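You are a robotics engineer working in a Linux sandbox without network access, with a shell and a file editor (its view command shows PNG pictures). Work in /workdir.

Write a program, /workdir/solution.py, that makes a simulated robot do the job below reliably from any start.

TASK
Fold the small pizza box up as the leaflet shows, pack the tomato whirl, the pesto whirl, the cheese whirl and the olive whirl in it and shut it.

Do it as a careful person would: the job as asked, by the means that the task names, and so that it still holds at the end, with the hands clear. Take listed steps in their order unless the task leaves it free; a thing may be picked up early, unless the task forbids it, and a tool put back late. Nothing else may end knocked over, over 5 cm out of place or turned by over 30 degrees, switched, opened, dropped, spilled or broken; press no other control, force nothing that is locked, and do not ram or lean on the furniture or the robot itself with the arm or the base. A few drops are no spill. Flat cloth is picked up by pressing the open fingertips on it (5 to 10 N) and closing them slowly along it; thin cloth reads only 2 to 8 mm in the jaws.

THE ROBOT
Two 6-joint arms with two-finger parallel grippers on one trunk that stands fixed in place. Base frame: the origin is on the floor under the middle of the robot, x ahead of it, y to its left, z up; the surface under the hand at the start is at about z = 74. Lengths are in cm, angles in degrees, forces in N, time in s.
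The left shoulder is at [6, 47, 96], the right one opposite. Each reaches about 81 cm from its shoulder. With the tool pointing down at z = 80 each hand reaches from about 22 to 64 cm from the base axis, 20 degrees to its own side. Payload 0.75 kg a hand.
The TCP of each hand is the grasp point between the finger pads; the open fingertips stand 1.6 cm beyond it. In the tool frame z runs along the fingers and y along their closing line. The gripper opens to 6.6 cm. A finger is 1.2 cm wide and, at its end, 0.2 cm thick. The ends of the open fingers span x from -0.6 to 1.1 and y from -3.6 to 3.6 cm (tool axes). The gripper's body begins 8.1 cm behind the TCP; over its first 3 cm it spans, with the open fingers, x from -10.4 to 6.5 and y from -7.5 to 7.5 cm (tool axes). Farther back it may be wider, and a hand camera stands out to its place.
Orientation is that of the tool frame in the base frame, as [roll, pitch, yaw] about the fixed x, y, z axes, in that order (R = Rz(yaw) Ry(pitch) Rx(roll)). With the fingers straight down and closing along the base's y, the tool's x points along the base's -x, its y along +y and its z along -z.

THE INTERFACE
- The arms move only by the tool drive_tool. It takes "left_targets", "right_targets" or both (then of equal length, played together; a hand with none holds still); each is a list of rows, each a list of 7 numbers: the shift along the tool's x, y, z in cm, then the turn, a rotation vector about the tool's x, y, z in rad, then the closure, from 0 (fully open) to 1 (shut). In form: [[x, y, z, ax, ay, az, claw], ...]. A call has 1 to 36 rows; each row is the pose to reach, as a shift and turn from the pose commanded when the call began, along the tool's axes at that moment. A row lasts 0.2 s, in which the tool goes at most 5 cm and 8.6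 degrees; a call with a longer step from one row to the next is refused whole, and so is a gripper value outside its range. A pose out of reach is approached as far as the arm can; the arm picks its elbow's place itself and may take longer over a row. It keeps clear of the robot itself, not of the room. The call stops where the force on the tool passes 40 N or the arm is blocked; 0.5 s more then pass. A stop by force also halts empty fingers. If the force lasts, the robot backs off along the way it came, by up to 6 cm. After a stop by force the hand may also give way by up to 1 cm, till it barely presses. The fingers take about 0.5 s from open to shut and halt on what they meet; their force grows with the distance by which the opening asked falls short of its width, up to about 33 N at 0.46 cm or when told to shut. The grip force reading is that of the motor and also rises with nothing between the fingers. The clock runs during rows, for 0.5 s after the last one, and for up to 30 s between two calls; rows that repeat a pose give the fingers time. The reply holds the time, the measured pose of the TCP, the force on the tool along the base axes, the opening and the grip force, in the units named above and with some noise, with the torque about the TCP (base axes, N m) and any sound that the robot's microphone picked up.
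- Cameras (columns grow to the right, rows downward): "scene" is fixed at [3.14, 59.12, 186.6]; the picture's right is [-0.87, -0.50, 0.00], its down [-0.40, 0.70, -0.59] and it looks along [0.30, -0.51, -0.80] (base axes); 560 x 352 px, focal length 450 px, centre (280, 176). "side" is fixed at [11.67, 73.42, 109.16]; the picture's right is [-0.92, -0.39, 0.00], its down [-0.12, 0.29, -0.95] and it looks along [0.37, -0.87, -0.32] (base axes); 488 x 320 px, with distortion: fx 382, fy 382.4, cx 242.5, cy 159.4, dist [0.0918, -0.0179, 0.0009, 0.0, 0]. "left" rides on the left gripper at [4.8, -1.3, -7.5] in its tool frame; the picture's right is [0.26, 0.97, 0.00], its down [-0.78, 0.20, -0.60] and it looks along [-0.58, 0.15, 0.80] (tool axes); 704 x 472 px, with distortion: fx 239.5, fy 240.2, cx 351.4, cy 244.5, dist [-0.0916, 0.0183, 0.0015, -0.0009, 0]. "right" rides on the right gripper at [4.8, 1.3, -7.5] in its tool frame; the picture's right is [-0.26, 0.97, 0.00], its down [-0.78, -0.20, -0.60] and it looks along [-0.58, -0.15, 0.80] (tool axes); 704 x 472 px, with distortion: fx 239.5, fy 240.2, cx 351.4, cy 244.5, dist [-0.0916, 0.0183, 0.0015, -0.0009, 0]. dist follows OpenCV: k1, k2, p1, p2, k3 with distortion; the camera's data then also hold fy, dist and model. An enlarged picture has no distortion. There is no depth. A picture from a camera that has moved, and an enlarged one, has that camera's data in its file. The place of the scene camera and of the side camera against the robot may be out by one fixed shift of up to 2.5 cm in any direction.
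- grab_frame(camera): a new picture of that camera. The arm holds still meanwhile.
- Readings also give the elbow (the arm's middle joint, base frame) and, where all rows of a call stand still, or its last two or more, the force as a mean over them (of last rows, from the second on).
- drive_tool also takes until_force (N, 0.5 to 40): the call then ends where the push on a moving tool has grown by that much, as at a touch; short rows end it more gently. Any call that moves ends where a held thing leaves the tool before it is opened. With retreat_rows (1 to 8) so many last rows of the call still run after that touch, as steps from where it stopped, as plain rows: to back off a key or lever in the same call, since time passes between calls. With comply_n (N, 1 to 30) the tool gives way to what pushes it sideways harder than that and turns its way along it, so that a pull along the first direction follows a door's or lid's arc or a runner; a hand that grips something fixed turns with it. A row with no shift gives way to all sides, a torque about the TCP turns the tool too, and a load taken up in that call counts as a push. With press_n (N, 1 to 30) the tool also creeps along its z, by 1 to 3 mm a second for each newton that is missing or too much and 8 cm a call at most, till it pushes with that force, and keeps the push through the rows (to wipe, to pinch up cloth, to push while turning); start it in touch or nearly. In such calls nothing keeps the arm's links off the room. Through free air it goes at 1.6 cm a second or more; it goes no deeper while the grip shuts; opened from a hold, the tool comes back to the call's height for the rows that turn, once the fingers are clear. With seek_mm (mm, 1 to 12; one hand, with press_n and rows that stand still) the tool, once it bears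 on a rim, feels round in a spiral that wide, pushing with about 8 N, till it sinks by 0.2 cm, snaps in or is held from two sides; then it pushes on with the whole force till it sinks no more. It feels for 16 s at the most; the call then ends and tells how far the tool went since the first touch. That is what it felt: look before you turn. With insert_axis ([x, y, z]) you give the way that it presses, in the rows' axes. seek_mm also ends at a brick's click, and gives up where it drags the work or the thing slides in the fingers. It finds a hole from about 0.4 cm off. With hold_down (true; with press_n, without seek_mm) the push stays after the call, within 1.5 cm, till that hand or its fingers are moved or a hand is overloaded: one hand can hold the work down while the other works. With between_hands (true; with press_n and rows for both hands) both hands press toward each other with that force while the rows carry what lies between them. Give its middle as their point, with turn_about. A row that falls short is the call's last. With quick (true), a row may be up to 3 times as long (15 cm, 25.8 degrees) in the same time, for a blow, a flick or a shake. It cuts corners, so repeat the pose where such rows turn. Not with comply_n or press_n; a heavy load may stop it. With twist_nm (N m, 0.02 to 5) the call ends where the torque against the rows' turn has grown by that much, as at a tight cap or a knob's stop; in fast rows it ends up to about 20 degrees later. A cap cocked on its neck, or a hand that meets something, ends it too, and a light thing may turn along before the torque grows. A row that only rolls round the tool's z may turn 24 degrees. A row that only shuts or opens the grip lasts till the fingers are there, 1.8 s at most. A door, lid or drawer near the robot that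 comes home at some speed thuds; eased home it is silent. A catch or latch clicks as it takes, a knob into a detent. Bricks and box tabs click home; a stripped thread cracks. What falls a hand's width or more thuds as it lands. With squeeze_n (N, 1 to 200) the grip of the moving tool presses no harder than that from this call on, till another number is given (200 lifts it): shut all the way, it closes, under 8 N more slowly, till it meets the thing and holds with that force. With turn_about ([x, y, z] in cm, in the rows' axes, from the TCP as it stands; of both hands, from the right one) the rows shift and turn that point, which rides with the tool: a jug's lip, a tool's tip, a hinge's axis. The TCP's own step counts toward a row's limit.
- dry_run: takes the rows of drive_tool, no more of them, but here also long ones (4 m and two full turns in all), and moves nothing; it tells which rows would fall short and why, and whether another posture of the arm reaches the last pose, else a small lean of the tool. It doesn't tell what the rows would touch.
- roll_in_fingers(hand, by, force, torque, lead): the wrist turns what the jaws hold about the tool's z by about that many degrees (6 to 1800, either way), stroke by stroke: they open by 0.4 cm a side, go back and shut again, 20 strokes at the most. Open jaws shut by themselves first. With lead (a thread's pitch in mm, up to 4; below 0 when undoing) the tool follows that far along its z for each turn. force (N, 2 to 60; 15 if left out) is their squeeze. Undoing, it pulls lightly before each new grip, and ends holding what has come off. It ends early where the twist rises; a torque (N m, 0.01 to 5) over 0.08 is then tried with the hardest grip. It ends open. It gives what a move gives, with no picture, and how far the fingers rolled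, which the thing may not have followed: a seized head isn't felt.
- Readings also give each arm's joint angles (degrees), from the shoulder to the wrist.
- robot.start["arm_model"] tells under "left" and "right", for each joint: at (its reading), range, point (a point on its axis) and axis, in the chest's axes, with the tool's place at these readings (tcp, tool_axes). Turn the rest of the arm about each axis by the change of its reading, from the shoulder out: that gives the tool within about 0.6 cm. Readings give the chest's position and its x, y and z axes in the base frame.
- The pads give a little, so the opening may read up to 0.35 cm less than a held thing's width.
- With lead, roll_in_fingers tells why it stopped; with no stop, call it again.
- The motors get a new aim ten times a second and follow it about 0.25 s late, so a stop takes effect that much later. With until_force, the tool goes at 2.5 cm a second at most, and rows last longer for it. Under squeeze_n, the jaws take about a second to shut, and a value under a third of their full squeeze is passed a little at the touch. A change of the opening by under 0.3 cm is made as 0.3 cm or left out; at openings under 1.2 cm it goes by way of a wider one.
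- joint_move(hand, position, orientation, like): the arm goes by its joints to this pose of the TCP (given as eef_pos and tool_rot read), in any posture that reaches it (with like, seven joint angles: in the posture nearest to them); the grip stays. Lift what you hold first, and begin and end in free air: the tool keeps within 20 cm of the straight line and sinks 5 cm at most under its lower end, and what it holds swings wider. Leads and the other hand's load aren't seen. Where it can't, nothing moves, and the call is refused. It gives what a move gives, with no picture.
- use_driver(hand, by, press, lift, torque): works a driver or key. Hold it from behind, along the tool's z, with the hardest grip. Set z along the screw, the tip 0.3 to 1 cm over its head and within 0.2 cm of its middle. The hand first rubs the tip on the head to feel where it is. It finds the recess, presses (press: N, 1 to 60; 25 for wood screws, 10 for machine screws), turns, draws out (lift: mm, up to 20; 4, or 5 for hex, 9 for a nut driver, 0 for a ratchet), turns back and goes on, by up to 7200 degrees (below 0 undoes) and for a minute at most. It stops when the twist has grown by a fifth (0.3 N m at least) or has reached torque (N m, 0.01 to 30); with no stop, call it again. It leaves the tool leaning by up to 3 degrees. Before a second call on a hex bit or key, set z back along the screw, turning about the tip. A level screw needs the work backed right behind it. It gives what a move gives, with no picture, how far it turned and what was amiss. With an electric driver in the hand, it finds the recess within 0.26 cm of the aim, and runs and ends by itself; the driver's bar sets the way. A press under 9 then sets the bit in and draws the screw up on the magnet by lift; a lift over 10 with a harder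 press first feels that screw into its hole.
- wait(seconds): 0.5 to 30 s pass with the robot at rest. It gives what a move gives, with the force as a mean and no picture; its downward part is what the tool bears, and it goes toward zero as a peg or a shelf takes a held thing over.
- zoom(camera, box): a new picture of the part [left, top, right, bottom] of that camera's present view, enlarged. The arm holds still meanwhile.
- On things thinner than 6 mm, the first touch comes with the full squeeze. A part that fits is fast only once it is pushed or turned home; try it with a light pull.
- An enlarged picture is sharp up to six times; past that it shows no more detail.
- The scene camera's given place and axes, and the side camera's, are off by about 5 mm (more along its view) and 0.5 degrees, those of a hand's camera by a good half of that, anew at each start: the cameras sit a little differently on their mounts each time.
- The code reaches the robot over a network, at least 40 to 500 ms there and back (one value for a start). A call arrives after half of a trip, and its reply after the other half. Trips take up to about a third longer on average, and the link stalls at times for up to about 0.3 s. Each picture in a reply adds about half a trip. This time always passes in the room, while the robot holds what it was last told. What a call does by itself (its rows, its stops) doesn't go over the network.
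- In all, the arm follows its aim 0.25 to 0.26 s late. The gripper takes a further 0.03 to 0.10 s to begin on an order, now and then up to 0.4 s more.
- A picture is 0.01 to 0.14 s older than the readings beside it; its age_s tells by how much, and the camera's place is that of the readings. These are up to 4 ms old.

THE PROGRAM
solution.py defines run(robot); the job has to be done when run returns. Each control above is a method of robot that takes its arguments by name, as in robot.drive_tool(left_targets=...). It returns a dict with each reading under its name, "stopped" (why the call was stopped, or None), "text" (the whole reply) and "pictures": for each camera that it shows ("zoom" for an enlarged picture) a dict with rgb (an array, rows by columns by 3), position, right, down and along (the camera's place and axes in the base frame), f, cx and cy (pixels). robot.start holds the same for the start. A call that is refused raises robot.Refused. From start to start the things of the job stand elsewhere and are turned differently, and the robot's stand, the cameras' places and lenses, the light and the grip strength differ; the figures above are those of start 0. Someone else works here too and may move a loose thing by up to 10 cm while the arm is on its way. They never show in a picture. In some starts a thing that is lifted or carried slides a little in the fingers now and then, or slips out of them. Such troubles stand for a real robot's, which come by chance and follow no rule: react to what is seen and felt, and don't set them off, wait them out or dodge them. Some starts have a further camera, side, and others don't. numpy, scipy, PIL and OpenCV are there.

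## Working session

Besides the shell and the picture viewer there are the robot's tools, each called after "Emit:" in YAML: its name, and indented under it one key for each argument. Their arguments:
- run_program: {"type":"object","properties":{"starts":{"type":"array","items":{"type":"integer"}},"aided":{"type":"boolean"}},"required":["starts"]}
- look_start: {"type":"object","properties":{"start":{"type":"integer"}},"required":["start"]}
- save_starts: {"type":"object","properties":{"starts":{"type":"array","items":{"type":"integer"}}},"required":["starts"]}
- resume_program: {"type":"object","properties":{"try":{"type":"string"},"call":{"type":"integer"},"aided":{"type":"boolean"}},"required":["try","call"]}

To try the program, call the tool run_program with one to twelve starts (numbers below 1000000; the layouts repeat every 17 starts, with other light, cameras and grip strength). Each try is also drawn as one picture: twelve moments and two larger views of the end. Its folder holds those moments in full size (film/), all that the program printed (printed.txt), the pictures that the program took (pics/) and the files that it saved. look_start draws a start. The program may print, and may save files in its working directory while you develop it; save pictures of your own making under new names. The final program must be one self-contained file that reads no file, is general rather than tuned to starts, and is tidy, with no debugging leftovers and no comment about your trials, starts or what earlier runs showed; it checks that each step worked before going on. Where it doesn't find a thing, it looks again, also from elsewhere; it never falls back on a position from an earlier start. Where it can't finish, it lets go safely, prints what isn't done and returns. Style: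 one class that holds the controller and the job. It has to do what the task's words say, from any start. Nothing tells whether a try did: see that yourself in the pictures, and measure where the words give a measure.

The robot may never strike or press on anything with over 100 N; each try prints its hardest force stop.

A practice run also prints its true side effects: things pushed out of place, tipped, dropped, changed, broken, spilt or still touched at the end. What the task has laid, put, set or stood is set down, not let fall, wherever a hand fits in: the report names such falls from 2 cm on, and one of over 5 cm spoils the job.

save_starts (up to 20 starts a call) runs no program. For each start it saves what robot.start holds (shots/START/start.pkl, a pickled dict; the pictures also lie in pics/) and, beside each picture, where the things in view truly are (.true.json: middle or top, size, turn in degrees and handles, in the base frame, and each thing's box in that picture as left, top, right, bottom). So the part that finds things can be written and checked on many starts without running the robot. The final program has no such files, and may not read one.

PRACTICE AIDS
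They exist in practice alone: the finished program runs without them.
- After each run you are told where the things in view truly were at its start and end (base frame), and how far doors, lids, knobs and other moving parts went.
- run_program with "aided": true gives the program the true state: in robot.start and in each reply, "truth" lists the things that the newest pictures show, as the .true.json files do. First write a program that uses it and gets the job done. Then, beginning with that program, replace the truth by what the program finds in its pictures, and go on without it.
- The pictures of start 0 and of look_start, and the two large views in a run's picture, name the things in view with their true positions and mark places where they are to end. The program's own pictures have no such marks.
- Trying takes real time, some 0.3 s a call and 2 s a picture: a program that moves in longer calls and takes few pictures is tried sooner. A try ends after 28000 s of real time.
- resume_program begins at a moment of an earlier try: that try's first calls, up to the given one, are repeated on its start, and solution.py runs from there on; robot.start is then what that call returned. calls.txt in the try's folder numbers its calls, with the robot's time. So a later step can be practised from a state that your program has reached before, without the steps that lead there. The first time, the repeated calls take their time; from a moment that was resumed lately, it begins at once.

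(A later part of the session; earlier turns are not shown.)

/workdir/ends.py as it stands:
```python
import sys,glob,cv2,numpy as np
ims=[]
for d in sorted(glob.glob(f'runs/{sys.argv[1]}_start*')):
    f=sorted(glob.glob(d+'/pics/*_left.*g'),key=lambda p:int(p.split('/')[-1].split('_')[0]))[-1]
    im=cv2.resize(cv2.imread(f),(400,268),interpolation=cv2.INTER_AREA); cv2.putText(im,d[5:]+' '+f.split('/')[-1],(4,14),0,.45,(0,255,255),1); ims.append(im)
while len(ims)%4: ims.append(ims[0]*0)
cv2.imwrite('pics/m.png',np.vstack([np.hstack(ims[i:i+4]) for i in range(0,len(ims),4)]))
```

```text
truly, at the end (base frame, cm): small pizza box middle [33.6, 8.4, 74.1], turned -179.0 degrees; small pizza box inside top [33.6, 8.2, 74.3], turned -179.0 degrees; cheese whirl middle [31.5, 12.0, 75.4], turned 48.0 degrees; olive whirl middle [37.7, 12.6, 75.4], turned 126.0 degrees; small pizza box wall top middle [33.4, 16.8, 79.3], turned to 85.6 degrees (shut 90.0, open 0.0); small pizza box front wall middle [33.4, 17.1, 76.7], turned to 89.5 degrees (shut 90.0, open 0.0); small pizza box inner wall middle [33.4, 16.4, 76.8], turned to 93.6 degrees (shut 90.0, open 0.0); small pizza box left front ear middle [38.7, 16.8, 76.7], turned to 89.6 degrees (shut 90.0, open 0.0); small pizza box lid flap middle [33.4, 16.0, 76.6], turned to 86.3 degrees (shut 90.0, open 0.0); small pizza box right front ear middle [28.2, 16.7, 76.7], turned to 89.6 degrees (shut 90.0, open 0.0); small baking tray middle [49.5, -33.6, 74.5], turned -89.0 degrees; small pizza box lid middle [33.6, 7.8, 79.0], turned to 93.6 degrees (shut 90.0, open 0.0); small pizza box left side middle [41.7, 8.5, 76.7], turned to 89.7 degrees (shut 90.0, open 0.0); small pizza box left lid wing middle [41.3, 8.1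, 77.0], turned to 90.0 degrees (shut 90.0, open 0.0); small pizza box right side middle [25.4, 8.3, 76.7], turned to 89.8 degrees (shut 90.0, open 0.0); small pizza box right lid wing middle [25.8, 7.9, 77.0], turned to 89.0 degrees (shut 90.0, open 0.0)
truly, parts that move: small pizza box right back ear turns from 90 (shut) to 0 (open) degrees: 0 at the start, -11.7 to 172 on the way, 94.6 at the end; small pizza box back wall turns from 90 (shut) to 0 (open) degrees: -0 at the start, -0.5 to 90.6 on the way, 88.2 at the end; small pizza box right side turns from 90 (shut) to 0 (open) degrees: 0 at the start, 0 to 140.6 on the way, 89.8 at the end; small pizza box right lid wing turns from 90 (shut) to 0 (open) degrees: 0 at the start, 0 to 171.9 on the way, 89 at the end; small pizza box lid turns from 90 (shut) to 0 (open) degrees: 0 at the start, -1 to 93.6 on the way, 93.6 at the end; small pizza box left back ear turns from 90 (shut) to 0 (open) degrees: 0 at the start, -11 to 172 on the way, 92.6 at the end; small pizza box left side turns from 90 (shut) to 0 (open) degrees: -0 at the start, -0 to 141.1 on the way, 89.7 at the end; small pizza box right front ear turns from 90 (shut) to 0 (open) degrees: -0 at the start, -11.7 to 148.7 on the way, 89.6 at the end
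The box is packed and shut.

start 310: the program ran to its end; ended at 1567 s after 811 calls; force stops 3, the hardest at 40 N; side effects: none; picture: runs/116_start310/film.png
truly, at the start (base frame, cm): small pizza box middle [46.3, 12.1, 74.1], turned -178.0 degrees; tomato whirl middle [33.9, -38.1, 75.5], turned -92.0 degrees; small pizza box inside top [46.3, 12.0, 74.3], turned -178.0 degrees; pesto whirl middle [33.6, -46.7, 75.5], turned -22.0 degrees; cheese whirl middle [42.5, -38.4, 75.5], turned 48.0 degrees; olive whirl middle [42.2, -47.0, 75.5], turned 118.0 degrees; small pizza box right back ear middle [35.9, 0.6, 74.1], turned to 0.0 degrees (shut 90.0, open 0.0); small pizza box right lid wing middle [37.3, -10.4, 74.1], turned to 0.0 degrees (shut 90.0, open 0.0); small pizza box right side middle [35.6, 11.8, 74.1], turned to -0.0 degrees (shut 90.0, open 0.0); small pizza box back wall middle [46.6, 0.9, 74.1], turned to -0.0 degrees (shut 90.0, open 0.0); small baking tray middle [38.1, -42.5, 74.5], turned -92.0 degrees; small pizza box lid middle [47.0, -9.8, 74.1], turned to 0.0 degrees (shut 90.0, open 0.0); small pizza box lid flap middle [47.3, -20.0, 74.1], turned to 0.0 degrees (shut 90.0, open 0.0); small pizza box right front ear middle [35.2, 23.0, 74.1], turned to -0.0 degrees (shut 90.0, open 0.0); small pizza box left lid wing middle [56.6, -9.8, 74.1], turned to 0.0 degrees (shut 90.0, open 0.0); small pizza box left back ear middle [57.3, 1.3, 74.1], turned to 0.0 degrees (shut 90.0, open 0.0)
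truly, at the end (base frame, cm): small pizza box middle [33.9, 6.2, 74.1], turned -180.0 degrees; tomato whirl middle [31.5, 3.5, 75.4], turned -82.0 degrees; small pizza box inside top [33.9, 6.0, 74.3], turned -180.0 degrees; pesto whirl middle [37.4, 3.6, 75.4], turned -27.0 degrees; cheese whirl middle [31.5, 9.4, 75.4], turned 51.0 degrees; olive whirl middle [37.4, 9.9, 75.4], turned 119.0 degrees; small pizza box wall top middle [33.8, 14.5, 79.3], turned to 85.8 degrees (shut 90.0, open 0.0); small pizza box front wall middle [33.8, 14.8, 76.7], turned to 89.5 degrees (shut 90.0, open 0.0); small baking tray middle [38.1, -42.5, 74.5], turned -92.0 degrees; small pizza box inner wall middle [33.8, 14.1, 76.8], turned to 93.4 degrees (shut 90.0, open 0.0); small pizza box right front ear middle [28.6, 14.5, 76.7], turned to 89.6 degrees (shut 90.0, open 0.0); small pizza box left front ear middle [39.1, 14.5, 76.7], turned to 89.6 degrees (shut 90.0, open 0.0); small pizza box lid flap middle [33.8, 13.8, 76.5], turned to 87.1 degrees (shut 90.0, open 0.0); small pizza box back wall middle [33.9, -2.5, 76.7], turned to 89.3 degrees (shut 90.0, open 0.0); small pizza box right back ear middle [28.6, -2.0, 76.7], turned to 94.6 degrees (shut 90.0, open 0.0); small pizza box left back ear middle [39.2, -1.9, 76.7], turned to 94.2 degrees (shut 90.0, open 0.0)
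truly, parts that move: small pizza box right back ear turns from 90 (shut) to 0 (open) degrees: 0 at the start, -7.5 to 172 on the way, 94.6 at the end; small pizza box right lid wing turns from 90 (shut) to 0 (open) degrees: 0 at the start, 0 to 162.2 on the way, 88 at the end; small pizza box right side turns from 90 (shut) to 0 (open) degrees: -0 at the start, -0 to 139 on the way, 89.7 at the end; small pizza box back wall turns from 90 (shut) to 0 (open) degrees: -0 at the start, -0.8 to 90.6 on the way, 89.3 at the end; small pizza box lid turns from 90 (shut) to 0 (open) degrees: 0 at the start, -1.1 to 93 on the way, 93 at the end; small pizza box lid flap turns from 90 (shut) to 0 (open) degrees: 0 at the start, 0 to 120 on the way, 87.1 at the end; small pizza box right front ear turns from 90 (shut) to 0 (open) degrees: -0 at the start, -7.5 to 147.8 on the way, 89.6 at the end; small pizza box left lid wing turns from 90 (shut) to 0 (open) degrees: 0 at the start, 0 to 172 on the way, 90.5 at the end
The box is packed and shut.

start 311: the program ran to its end; ended at 1410 s after 766 calls; force stops 1, the hardest at 40 N; side effects: none; picture: runs/116_start311/film.png
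truly, at the start (base frame, cm): small pizza box middle [44.0, 12.7, 74.1], turned 172.0 degrees; tomato whirl middle [37.1, -33.6, 75.5], turned -115.0 degrees; small pizza box inside top [44.0, 12.5, 74.3], turned 172.0 degrees; pesto whirl middle [33.4, -41.4, 75.5], turned -45.0 degrees; cheese whirl middle [44.9, -37.2, 75.5], turned 25.0 degrees; olive whirl middle [41.2, -45.0, 75.5], turned 95.0 degrees; small pizza box right back ear middle [31.9, 3.1, 74.1], turned to 0.0 degrees (shut 90.0, open 0.0); small pizza box right lid wing middle [31.3, -8.0, 74.1], turned to 0.0 degrees (shut 90.0, open 0.0); small pizza box back wall middle [42.4, 1.6, 74.1], turned to -0.0 degrees (shut 90.0, open 0.0); small pizza box right side middle [33.4, 14.2, 74.1], turned to -0.0 degrees (shut 90.0, open 0.0); small pizza box lid middle [40.9, -9.0, 74.1], turned to 0.0 degrees (shut 90.0, open 0.0); small baking tray middle [39.2, -39.3, 74.5], turned -115.0 degrees; small pizza box lid flap middle [39.4, -19.2, 74.1], turned to 0.0 degrees (shut 90.0, open 0.0); small pizza box left back ear middle [53.0, 0.1, 74.1], turned to 0.0 degrees (shut 90.0, open 0.0); small pizza box left lid wing middle [50.4, -10.7, 74.1], turned to 0.0 degrees (shut 90.0, open 0.0); small pizza box right front ear middle [35.1, 25.3, 74.1], turned to -0.0 degrees (shut 90.0, open 0.0)
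truly, at the end (base frame, cm): small pizza box middle [35.4, 6.0, 74.1], turned -179.0 degrees; tomato whirl middle [33.6, 3.0, 75.4], turned -87.0 degrees; small pizza box inside top [35.4, 5.8, 74.3], turned -179.0 degrees; pesto whirl middle [39.0, 3.5, 75.4], turned -43.0 degrees; cheese whirl middle [33.2, 9.3, 75.4], turned 25.0 degrees; olive whirl middle [39.0, 9.6, 75.4], turned 93.0 degrees; small pizza box wall top middle [35.3, 14.3, 79.3], turned to 85.9 degrees (shut 90.0, open 0.0); small baking tray middle [39.0, -39.3, 74.5], turned -115.0 degrees; small pizza box front wall middle [35.3, 14.7, 76.7], turned to 89.5 degrees (shut 90.0, open 0.0); small pizza box inner wall middle [35.3, 13.9, 76.8], turned to 93.2 degrees (shut 90.0, open 0.0); small pizza box right front ear middle [30.1, 14.3, 76.7], turned to 89.6 degrees (shut 90.0, open 0.0); small pizza box left front ear middle [40.5, 14.4, 76.7], turned to 89.6 degrees (shut 90.0, open 0.0); small pizza box lid flap middle [35.3, 13.5, 76.5], turned to 85.6 degrees (shut 90.0, open 0.0); small pizza box back wall middle [35.5, -2.8, 76.7], turned to 88.0 degrees (shut 90.0, open 0.0); small pizza box right back ear middle [30.2, -2.4, 76.7], turned to 90.1 degrees (shut 90.0, open 0.0); small pizza box lid middle [35.4, 5.3, 78.9], turned to 94.3 degrees (shut 90.0, open 0.0)
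truly, parts that move: small pizza box right back ear turns from 90 (shut) to 0 (open) degrees: 0 at the start, -14.1 to 172 on the way, 90.1 at the end; small pizza box right lid wing turns from 90 (shut) to 0 (open) degrees: 0 at the start, 0 to 170.9 on the way, 88.7 at the end; small pizza box back wall turns from 90 (shut) to 0 (open) degrees: -0 at the start, -0.5 to 90.6 on the way, 88 at the end; small pizza box right side turns from 90 (shut) to 0 (open) degrees: -0 at the start, -0 to 141.9 on the way, 89.6 at the end; small pizza box lid turns from 90 (shut) to 0 (open) degrees: 0 at the start, -1.2 to 94.3 on the way, 94.3 at the end; small pizza box lid flap turns from 90 (shut) to 0 (open) degrees: 0 at the start, 0 to 125.1 on the way, 85.6 at the end; small pizza box left back ear turns from 90 (shut) to 0 (open) degrees: 0 at the start, -5.7 to 172 on the way, 90.1 at the end; small pizza box left lid wing turns from 90 (shut) to 0 (open) degrees: 0 at the start, 0 to 172 on the way, 91.6 at the end
The box is packed and shut.

start 312: the program ran to its end; ended at 1817 s after 842 calls; force stops 1, the hardest at 40 N; side effects: none; picture: runs/116_start312/film.png
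truly, at the start (base frame, cm): small pizza box middle [41.1, 9.7, 74.1], turned 151.0 degrees; tomato whirl middle [28.7, -32.3, 75.5], turned -98.0 degrees; small pizza box inside top [41.1, 9.5, 74.3], turned 151.0 degrees; pesto whirl middle [27.5, -40.8, 75.5], turned -28.0 degrees; cheese whirl middle [37.2, -33.5, 75.5], turned 42.0 degrees; olive whirl middle [36.0, -42.0, 75.5], turned 112.0 degrees; small pizza box right back ear middle [26.4, 5.1, 74.1], turned to 0.0 degrees (shut 90.0, open 0.0); small pizza box back wall middle [35.7, -0.1, 74.1], turned to -0.0 degrees (shut 90.0, open 0.0); small pizza box right lid wing middle [21.9, -5.1, 74.1], turned to 0.0 degrees (shut 90.0, open 0.0); small pizza box lid middle [30.5, -9.5, 74.1], turned to 0.0 degrees (shut 90.0, open 0.0); small baking tray middle [32.4, -37.2, 74.5], turned -98.0 degrees; small pizza box right side middle [31.8, 14.9, 74.1], turned to -0.0 degrees (shut 90.0, open 0.0); small pizza box left back ear middle [45.1, -5.3, 74.1], turned to 0.0 degrees (shut 90.0, open 0.0); small pizza box left lid wing middle [38.8, -14.5, 74.1], turned to 0.0 degrees (shut 90.0, open 0.0); small pizza box lid flap middle [25.5, -18.4, 74.1], turned to 0.0 degrees (shut 90.0, open 0.0); small pizza box left side middle [50.5, 4.5, 74.1], turned to -0.0 degrees (shut 90.0, open 0.0)
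truly, at the end (base frame, cm): small pizza box middle [35.2, 6.5, 74.1], turned -180.0 degrees; tomato whirl middle [32.8, 3.8, 75.4], turned -56.0 degrees; small pizza box inside top [35.2, 6.3, 74.3], turned -180.0 degrees; pesto whirl middle [39.4, 3.9, 75.4], turned -29.0 degrees; cheese whirl middle [33.1, 9.7, 75.4], turned 62.0 degrees; olive whirl middle [39.2, 10.4, 75.4], turned 119.0 degrees; small baking tray middle [32.4, -37.2, 74.5], turned -98.0 degrees; small pizza box wall top middle [35.1, 14.9, 79.3], turned to 84.8 degrees (shut 90.0, open 0.0); small pizza box front wall middle [35.1, 15.2, 76.7], turned to 89.5 degrees (shut 90.0, open 0.0); small pizza box inner wall middle [35.1, 14.5, 76.8], turned to 94.4 degrees (shut 90.0, open 0.0); small pizza box right front ear middle [29.9, 14.8, 76.7], turned to 89.6 degrees (shut 90.0, open 0.0); small pizza box left front ear middle [40.3, 14.9, 76.7], turned to 89.6 degrees (shut 90.0, open 0.0); small pizza box lid flap middle [35.1, 14.0, 76.5], turned to 85.5 degrees (shut 90.0, open 0.0); small pizza box back wall middle [35.2, -2.2, 76.7], turned to 87.9 degrees (shut 90.0, open 0.0); small pizza box right back ear middle [29.9, -1.9, 76.7], turned to 89.5 degrees (shut 90.0, open 0.0); small pizza box left back ear middle [40.5, -1.8, 76.7], turned to 89.5 degrees (shut 90.0, open 0.0)
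truly, parts that move: small pizza box right back ear turns from 90 (shut) to 0 (open) degrees: 0 at the start, -6.5 to 172 on the way, 89.5 at the end; small pizza box back wall turns from 90 (shut) to 0 (open) degrees: -0 at the start, -0.7 to 90.6 on the way, 87.9 at the end; small pizza box right lid wing turns from 90 (shut) to 0 (open) degrees: 0 at the start, 0 to 172 on the way, 90.5 at the end; small pizza box lid turns from 90 (shut) to 0 (open) degrees: 0 at the start, -0.8 to 94.3 on the way, 94.3 at the end; small pizza box right side turns from 90 (shut) to 0 (open) degrees: -0 at the start, -0 to 137.8 on the way, 89.6 at the end; small pizza box left back ear turns from 90 (shut) to 0 (open) degrees: 0 at the start, -8 to 172 on the way, 89.5 at the end; small pizza box left lid wing turns from 90 (shut) to 0 (open) degrees: 0 at the start, 0 to 172 on the way, 95.2 at the end; small pizza box lid flap turns from 90 (shut) to 0 (open) degrees: 0 at the start, 0 to 123.4 on the way, 85.5 at the end
The box is packed and shut.

start 313: the program ran to its end; ended at 1501 s after 729 calls; force stops 1, the hardest at 40 N; side effects: none; picture: runs/116_start313/film.png
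truly, at the start (base frame, cm): small pizza box middle [41.1, 7.8, 74.1], turned -177.0 degrees; tomato whirl middle [35.7, -35.6, 75.5], turned -81.0 degrees; small pizza box inside top [41.1, 7.7, 74.3], turned -177.0 degrees; pesto whirl middle [37.1, -44.1, 75.5], turned -11.0 degrees; cheese whirl middle [44.2, -34.2, 75.5], turned 59.0 degrees; olive whirl middle [45.6, -42.7, 75.5], turned 129.0 degrees; small pizza box right back ear middle [31.0, -3.9, 74.1], turned to 0.0 degrees (shut 90.0, open 0.0); small pizza box right side middle [30.4, 7.3, 74.1], turned to -0.0 degrees (shut 90.0, open 0.0); small pizza box back wall middle [41.7, -3.4, 74.1], turned to -0.0 degrees (shut 90.0, open 0.0); small pizza box right lid wing middle [32.6, -14.9, 74.1], turned to 0.0 degrees (shut 90.0, open 0.0); small pizza box right front ear middle [29.8, 18.5, 74.1], turned to -0.0 degrees (shut 90.0, open 0.0); small pizza box lid middle [42.2, -14.1, 74.1], turned to 0.0 degrees (shut 90.0, open 0.0); small pizza box front wall middle [40.5, 19.0, 74.1], turned to -0.0 degrees (shut 90.0, open 0.0); small pizza box left back ear middle [52.4, -2.8, 74.1], turned to 0.0 degrees (shut 90.0, open 0.0); small pizza box left side middle [51.8, 8.4, 74.1], turned to -0.0 degrees (shut 90.0, open 0.0); small pizza box wall top middle [40.4, 21.9, 74.1], turned to -0.0 degrees (shut 90.0, open 0.0)
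truly, at the end (base frame, cm): small pizza box middle [34.8, 5.9, 74.1], turned -179.0 degrees; tomato whirl middle [32.3, 3.2, 75.4], turned -57.0 degrees; small pizza box inside top [34.8, 5.7, 74.3], turned -179.0 degrees; pesto whirl middle [38.3, 3.1, 75.4], turned -17.0 degrees; cheese whirl middle [32.3, 9.3, 75.4], turned 57.0 degrees; olive whirl middle [38.7, 9.4, 75.4], turned 122.0 degrees; small pizza box wall top middle [34.6, 14.2, 79.3], turned to 85.6 degrees (shut 90.0, open 0.0); small baking tray middle [40.6, -39.1, 74.5], turned -81.0 degrees; small pizza box front wall middle [34.6, 14.6, 76.7], turned to 89.5 degrees (shut 90.0, open 0.0); small pizza box inner wall middle [34.7, 13.9, 76.8], turned to 93.6 degrees (shut 90.0, open 0.0); small pizza box right front ear middle [29.4, 14.1, 76.7], turned to 89.6 degrees (shut 90.0, open 0.0); small pizza box left front ear middle [39.9, 14.3, 76.7], turned to 89.6 degrees (shut 90.0, open 0.0); small pizza box lid flap middle [34.7, 13.4, 76.5], turned to 85.6 degrees (shut 90.0, open 0.0); small pizza box back wall middle [34.9, -2.9, 76.7], turned to 88.0 degrees (shut 90.0, open 0.0); small pizza box right back ear middle [29.6, -2.5, 76.7], turned to 90.2 degrees (shut 90.0, open 0.0); small pizza box left back ear middle [40.2, -2.4, 76.7], turned to 90.2 degrees (shut 90.0, open 0.0)
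truly, parts that move: small pizza box right back ear turns from 90 (shut) to 0 (open) degrees: 0 at the start, -6.9 to 172 on the way, 90.2 at the end; small pizza box right side turns from 90 (shut) to 0 (open) degrees: -0 at the start, -0 to 138 on the way, 89.6 at the end; small pizza box back wall turns from 90 (shut) to 0 (open) degrees: -0 at the start, -0.7 to 90.6 on the way, 88 at the end; small pizza box right lid wing turns from 90 (shut) to 0 (open) degrees: 0 at the start, 0 to 170.5 on the way, 89 at the end; small pizza box right front ear turns from 90 (shut) to 0 (open) degrees: -0 at the start, -6.9 to 148.5 on the way, 89.6 at the end; small pizza box lid turns from 90 (shut) to 0 (open) degrees: 0 at the start, -0.1 to 94.2 on the way, 94.2 at the end; small pizza box front wall turns from 90 (shut) to 0 (open) degrees: -0 at the start, -0.1 to 90.5 on the way, 89.5 at the end; small pizza box left back ear turns from 90 (shut) to 0 (open) degrees: 0 at the start, -17.7 to 172 on the way, 90.2 at the end
The box is packed and shut.

start 314: the program ran to its end; ended at 1354 s after 755 calls; force stops 3, the hardest at 40 N; side effects: none; picture: runs/116_start314/film.png
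truly, at the start (base frame, cm): small pizza box middle [43.1, 11.3, 74.1], turned 174.0 degrees; tomato whirl middle [32.3, -39.1, 75.5], turned -85.0 degrees; small pizza box inside top [43.1, 11.1, 74.3], turned 174.0 degrees; pesto whirl middle [33.0, -47.6, 75.5], turned -15.0 degrees; cheese whirl middle [40.8, -38.3, 75.5], turned 55.0 degrees; olive whirl middle [41.5, -46.9, 75.5], turned 125.0 degrees; small pizza box right lid wing middle [31.0, -9.8, 74.1], turned to 0.0 degrees (shut 90.0, open 0.0); small pizza box right back ear middle [31.2, 1.4, 74.1], turned to 0.0 degrees (shut 90.0, open 0.0); small pizza box lid middle [40.7, -10.5, 74.1], turned to 0.0 degrees (shut 90.0, open 0.0); small pizza box back wall middle [41.9, 0.1, 74.1], turned to -0.0 degrees (shut 90.0, open 0.0); small pizza box right side middle [32.5, 12.5, 74.1], turned to -0.0 degrees (shut 90.0, open 0.0); small pizza box lid flap middle [39.6, -20.7, 74.1], turned to 0.0 degrees (shut 90.0, open 0.0); small pizza box left lid wing middle [50.3, -11.9, 74.1], turned to 0.0 degrees (shut 90.0, open 0.0); small pizza box left back ear middle [52.5, -1.0, 74.1], turned to 0.0 degrees (shut 90.0, open 0.0); small baking tray middle [36.9, -43.0, 74.5], turned -85.0 degrees; small pizza box right front ear middle [33.7, 23.7, 74.1], turned to -0.0 degrees (shut 90.0, open 0.0)
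truly, at the end (base frame, cm): small pizza box middle [34.4, 6.3, 74.1], turned -179.0 degrees; tomato whirl middle [32.1, 3.9, 75.4], turned -85.0 degrees; small pizza box inside top [34.4, 6.2, 74.3], turned -179.0 degrees; pesto whirl middle [38.9, 3.5, 75.4], turned -17.0 degrees; cheese whirl middle [32.2, 9.5, 75.4], turned 56.0 degrees; olive whirl middle [38.4, 10.7, 75.4], turned 130.0 degrees; small pizza box wall top middle [34.2, 14.7, 79.3], turned to 86.1 degrees (shut 90.0, open 0.0); small baking tray middle [36.6, -42.8, 74.5], turned -86.0 degrees; small pizza box front wall middle [34.2, 15.0, 76.7], turned to 89.5 degrees (shut 90.0, open 0.0); small pizza box inner wall middle [34.2, 14.3, 76.8], turned to 93.5 degrees (shut 90.0, open 0.0); small pizza box right front ear middle [28.9, 14.5, 76.7], turned to 89.6 degrees (shut 90.0, open 0.0); small pizza box left front ear middle [39.4, 14.8, 76.7], turned to 89.6 degrees (shut 90.0, open 0.0); small pizza box lid flap middle [34.2, 13.9, 76.5], turned to 84.8 degrees (shut 90.0, open 0.0); small pizza box back wall middle [34.6, -2.4, 76.7], turned to 87.8 degrees (shut 90.0, open 0.0); small pizza box right back ear middle [29.2, -2.1, 76.7], turned to 89.8 degrees (shut 90.0, open 0.0); small pizza box left back ear middle [39.9, -1.9, 76.7], turned to 89.8 degrees (shut 90.0, open 0.0)
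truly, parts that move: small pizza box right lid wing turns from 90 (shut) to 0 (open) degrees: 0 at the start, 0 to 172 on the way, 90.3 at the end; small pizza box right back ear turns from 90 (shut) to 0 (open) degrees: 0 at the start, -10.7 to 170.1 on the way, 89.8 at the end; small pizza box lid turns from 90 (shut) to 0 (open) degrees: 0 at the start, -1 to 94.5 on the way, 94.5 at the end; small pizza box back wall turns from 90 (shut) to 0 (open) degrees: -0 at the start, -0.7 to 90.5 on the way, 87.8 at the end; small pizza box right side turns from 90 (shut) to 0 (open) degrees: -0 at the start, -0 to 140.1 on the way, 89.6 at the end; small pizza box lid flap turns from 90 (shut) to 0 (open) degrees: 0 at the start, 0 to 122.7 on the way, 84.8 at the end; small pizza box left lid wing turns from 90 (shut) to 0 (open) degrees: 0 at the start, 0 to 172 on the way, 89 at the end; small pizza box left back ear turns from 90 (shut) to 0 (open) degrees: 0 at the start, -17 to 172 on the way, 89.8 at the end
The box is packed and shut.

start 315: the program ran to its end; ended at 1569 s after 726 calls; force stops 0; side effects: none; picture: runs/116_start315/film.png
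truly, at the start (base frame, cm): small pizza box middle [44.3, 6.6, 74.1], turned -179.0 degrees; tomato whirl middle [32.5, -37.8, 75.5], turned -96.0 degrees; small pizza box inside top [44.3, 6.4, 74.3], turned -179.0 degrees; pesto whirl middle [31.6, -46.3, 75.5], turned -26.0 degrees; cheese whirl middle [41.1, -38.7, 75.5], turned 44.0 degrees; olive whirl middle [40.2, -47.2, 75.5], turned 114.0 degrees; small pizza box right back ear middle [33.8, -4.8, 74.1], turned to 0.0 degrees (shut 90.0, open 0.0); small pizza box right side middle [33.5, 6.4, 74.1], turned to -0.0 degrees (shut 90.0, open 0.0); small pizza box right lid wing middle [35.0, -15.9, 74.1], turned to 0.0 degrees (shut 90.0, open 0.0); small pizza box back wall middle [44.5, -4.6, 74.1], turned to -0.0 degrees (shut 90.0, open 0.0); small pizza box right front ear middle [33.3, 17.6, 74.1], turned to -0.0 degrees (shut 90.0, open 0.0); small pizza box lid middle [44.7, -15.3, 74.1], turned to 0.0 degrees (shut 90.0, open 0.0); small baking tray middle [36.3, -42.5, 74.5], turned -96.0 degrees; small pizza box front wall middle [44.0, 17.8, 74.1], turned to -0.0 degrees (shut 90.0, open 0.0); small pizza box left back ear middle [55.2, -4.4, 74.1], turned to 0.0 degrees (shut 90.0, open 0.0); small pizza box wall top middle [44.0, 20.7, 74.1], turned to -0.0 degrees (shut 90.0, open 0.0)
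truly, at the end (base frame, cm): small pizza box middle [35.4, 5.8, 74.1], turned 180.0 degrees; tomato whirl middle [33.1, 3.2, 75.4], turned -83.0 degrees; small pizza box inside top [35.4, 5.6, 74.3], turned 180.0 degrees; pesto whirl middle [39.1, 2.9, 75.4], turned -30.0 degrees; cheese whirl middle [33.3, 8.8, 75.4], turned 46.0 degrees; olive whirl middle [39.9, 9.5, 75.4], turned 115.0 degrees; small pizza box wall top middle [35.5, 14.2, 79.3], turned to 84.8 degrees (shut 90.0, open 0.0); small baking tray middle [36.3, -42.5, 74.5], turned -96.0 degrees; small pizza box front wall middle [35.5, 14.5, 76.7], turned to 89.5 degrees (shut 90.0, open 0.0); small pizza box inner wall middle [35.5, 13.8, 76.8], turned to 94.4 degrees (shut 90.0, open 0.0); small pizza box right front ear middle [30.2, 14.2, 76.7], turned to 89.6 degrees (shut 90.0, open 0.0); small pizza box left front ear middle [40.7, 14.1, 76.7], turned to 89.6 degrees (shut 90.0, open 0.0); small pizza box lid flap middle [35.5, 13.3, 76.5], turned to 85.4 degrees (shut 90.0, open 0.0); small pizza box back wall middle [35.3, -2.9, 76.7], turned to 87.9 degrees (shut 90.0, open 0.0); small pizza box right back ear middle [30.0, -2.5, 76.7], turned to 89.7 degrees (shut 90.0, open 0.0); small pizza box left back ear middle [40.6, -2.6, 76.7], turned to 89.7 degrees (shut 90.0, open 0.0)
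truly, parts that move: small pizza box right back ear turns from 90 (shut) to 0 (open) degrees: 0 at the start, -5.5 to 172 on the way, 89.7 at the end; small pizza box right side turns from 90 (shut) to 0 (open) degrees: -0 at the start, -0 to 137.7 on the way, 89.6 at the end; small pizza box right lid wing turns from 90 (shut) to 0 (open) degrees: 0 at the start, 0 to 172 on the way, 90.4 at the end; small pizza box back wall turns from 90 (shut) to 0 (open) degrees: -0 at the start, -0.9 to 90.6 on the way, 87.9 at the end; small pizza box right front ear turns from 90 (shut) to 0 (open) degrees: -0 at the start, -5.6 to 148.4 on the way, 89.6 at the end; small pizza box lid turns from 90 (shut) to 0 (open) degrees: 0 at the start, -1.1 to 94.4 on the way, 94.4 at the end; small pizza box front wall turns from 90 (shut) to 0 (open) degrees: -0 at the start, -0 to 90.7 on the way, 89.5 at the end; small pizza box left back ear turns from 90 (shut) to 0 (open) degrees: 0 at the start, -17.5 to 172 on the way, 89.7 at the end
The box is packed and shut.
```

```bash
cd /workdir && python3 - <<'E'
import cv2,glob,numpy as np
for run in ('115','116'):
    ims=[]
    for d in sorted(glob.glob(f'runs/{run}_start*')):
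        f=sorted(glob.glob(d+'/pics/*_right.png'),key=lambda s:int(s.split('/')[-1].split('_')[0]))[-1]
        im=cv2.imread(f)[0:300,150:600]
        im=cv2.resize(im,(399,266),interpolation=cv2.INTER_AREA)
        cv2.putText(im,d[-3:]+' '+f.split('/')[-1],(4,260),0,.5,(0,255,255),1); ims.append(im)
    cv2.imwrite(f'pics/packed{run}.png',np.vstack([np.hstack(ims[i:i+4]) for i in range(0,12,4)]))
E
python3 ends.py 116; grep -c . runs/116_start*/printed.txt
```

```text
runs/116_start304/printed.txt:1
runs/116_start305/printed.txt:1
runs/116_start306/printed.txt:1
runs/116_start307/printed.txt:1
runs/116_start308/printed.txt:1
runs/116_start309/printed.txt:1
runs/116_start310/printed.txt:1
runs/116_start311/printed.txt:1
runs/116_start312/printed.txt:1
runs/116_start313/printed.txt:1
runs/116_start314/printed.txt:1
runs/116_start315/printed.txt:1
```

View /workdir/pics/packed116.png

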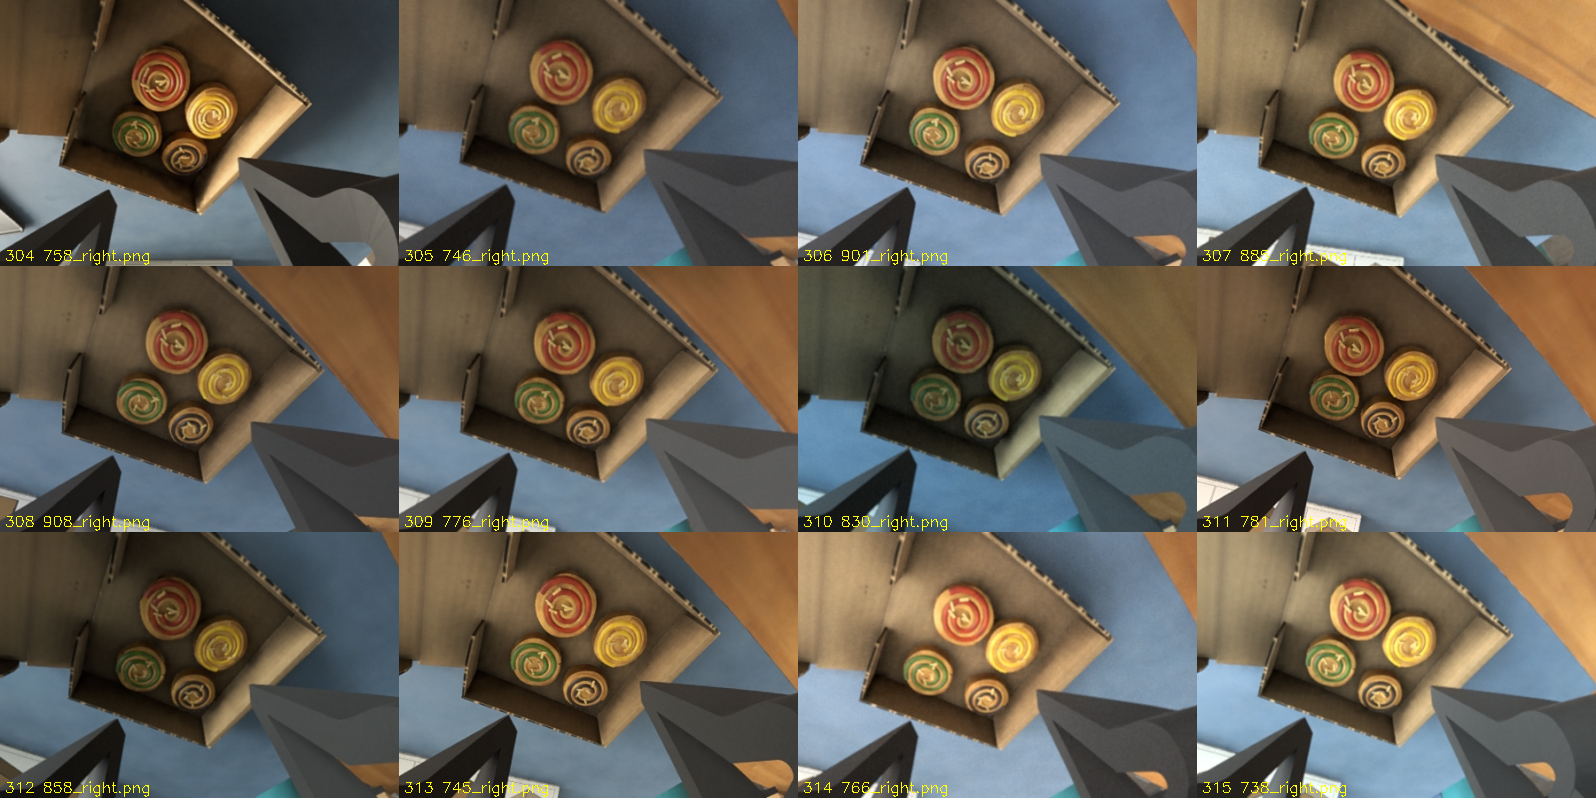

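View /workdir/pics/packed115.png

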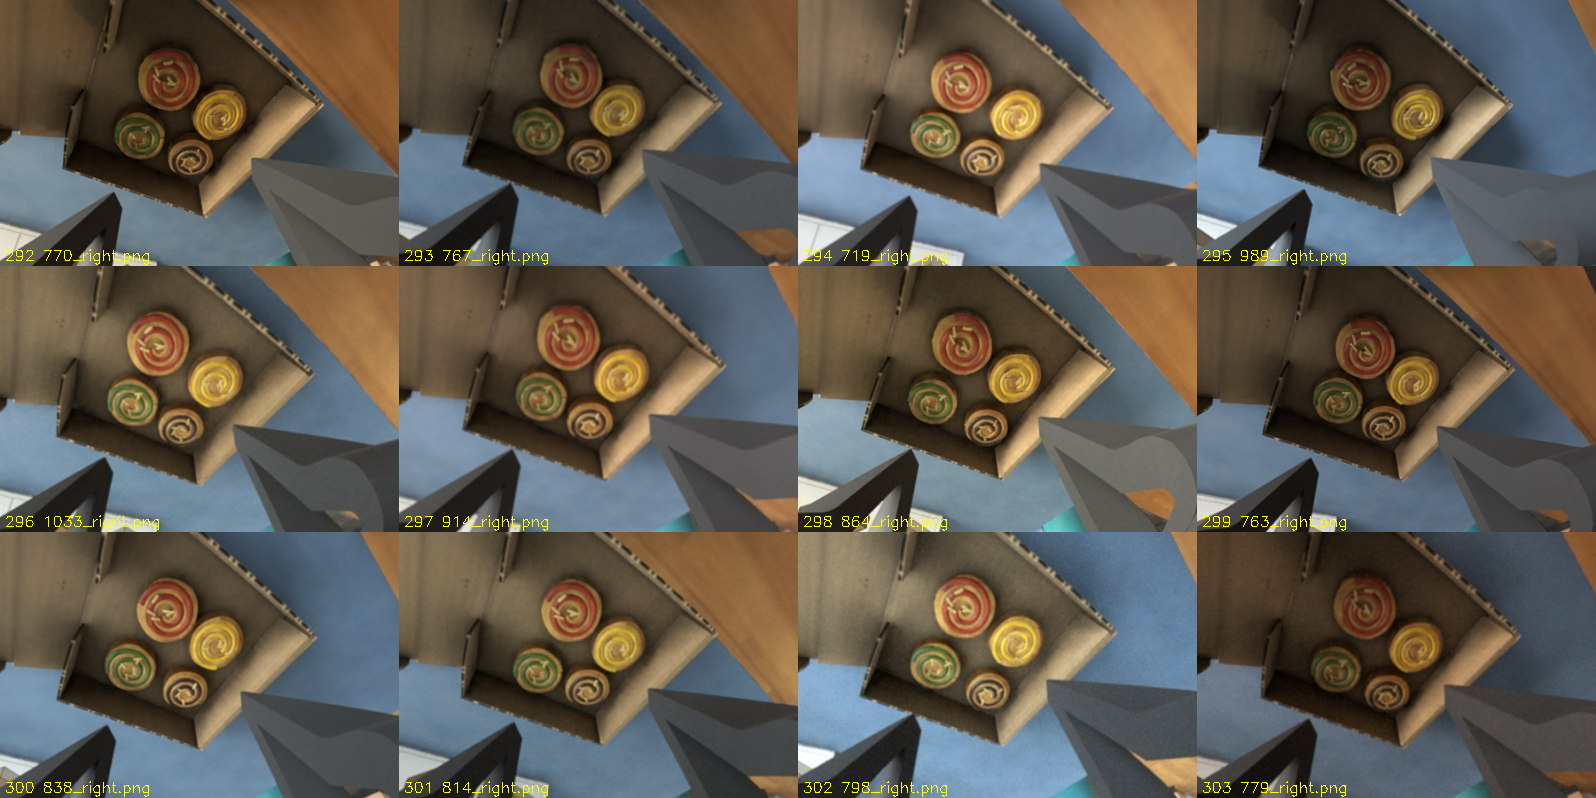

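View /workdir/pics/m.png

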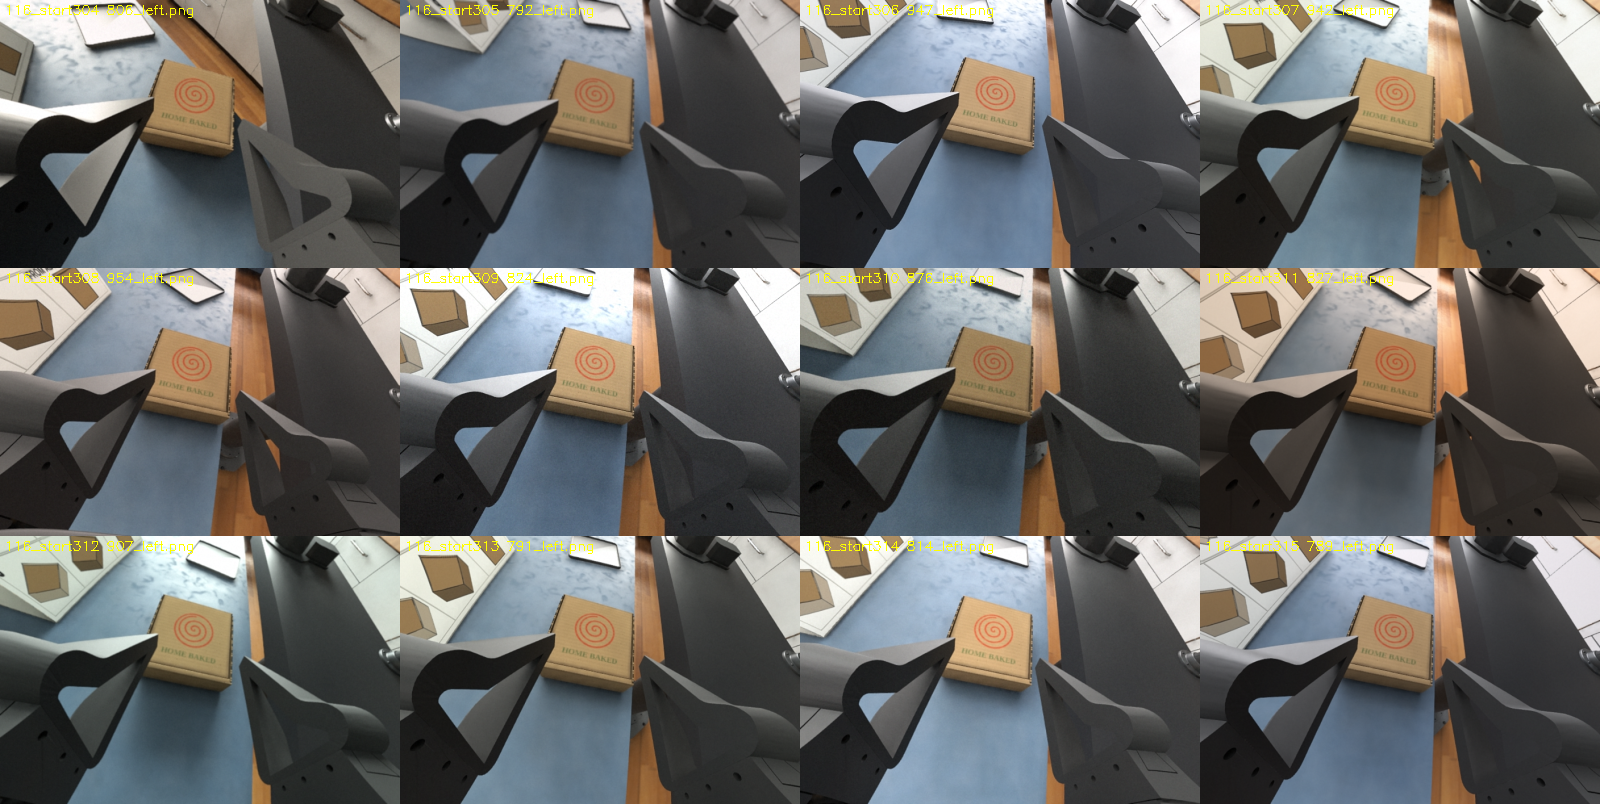

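```bash
cd /workdir && cmp solution.py old/sol_115.py && cmp solution.py runs/116_start315/solution.py && echo "final = tested" && grep -nE "open\(|truth|pickle|imwrite|imread|\.save|^class |^def " solution.py
```

```text
final = tested
88:class PizzaBoxJob:
1808:def run(robot):
```

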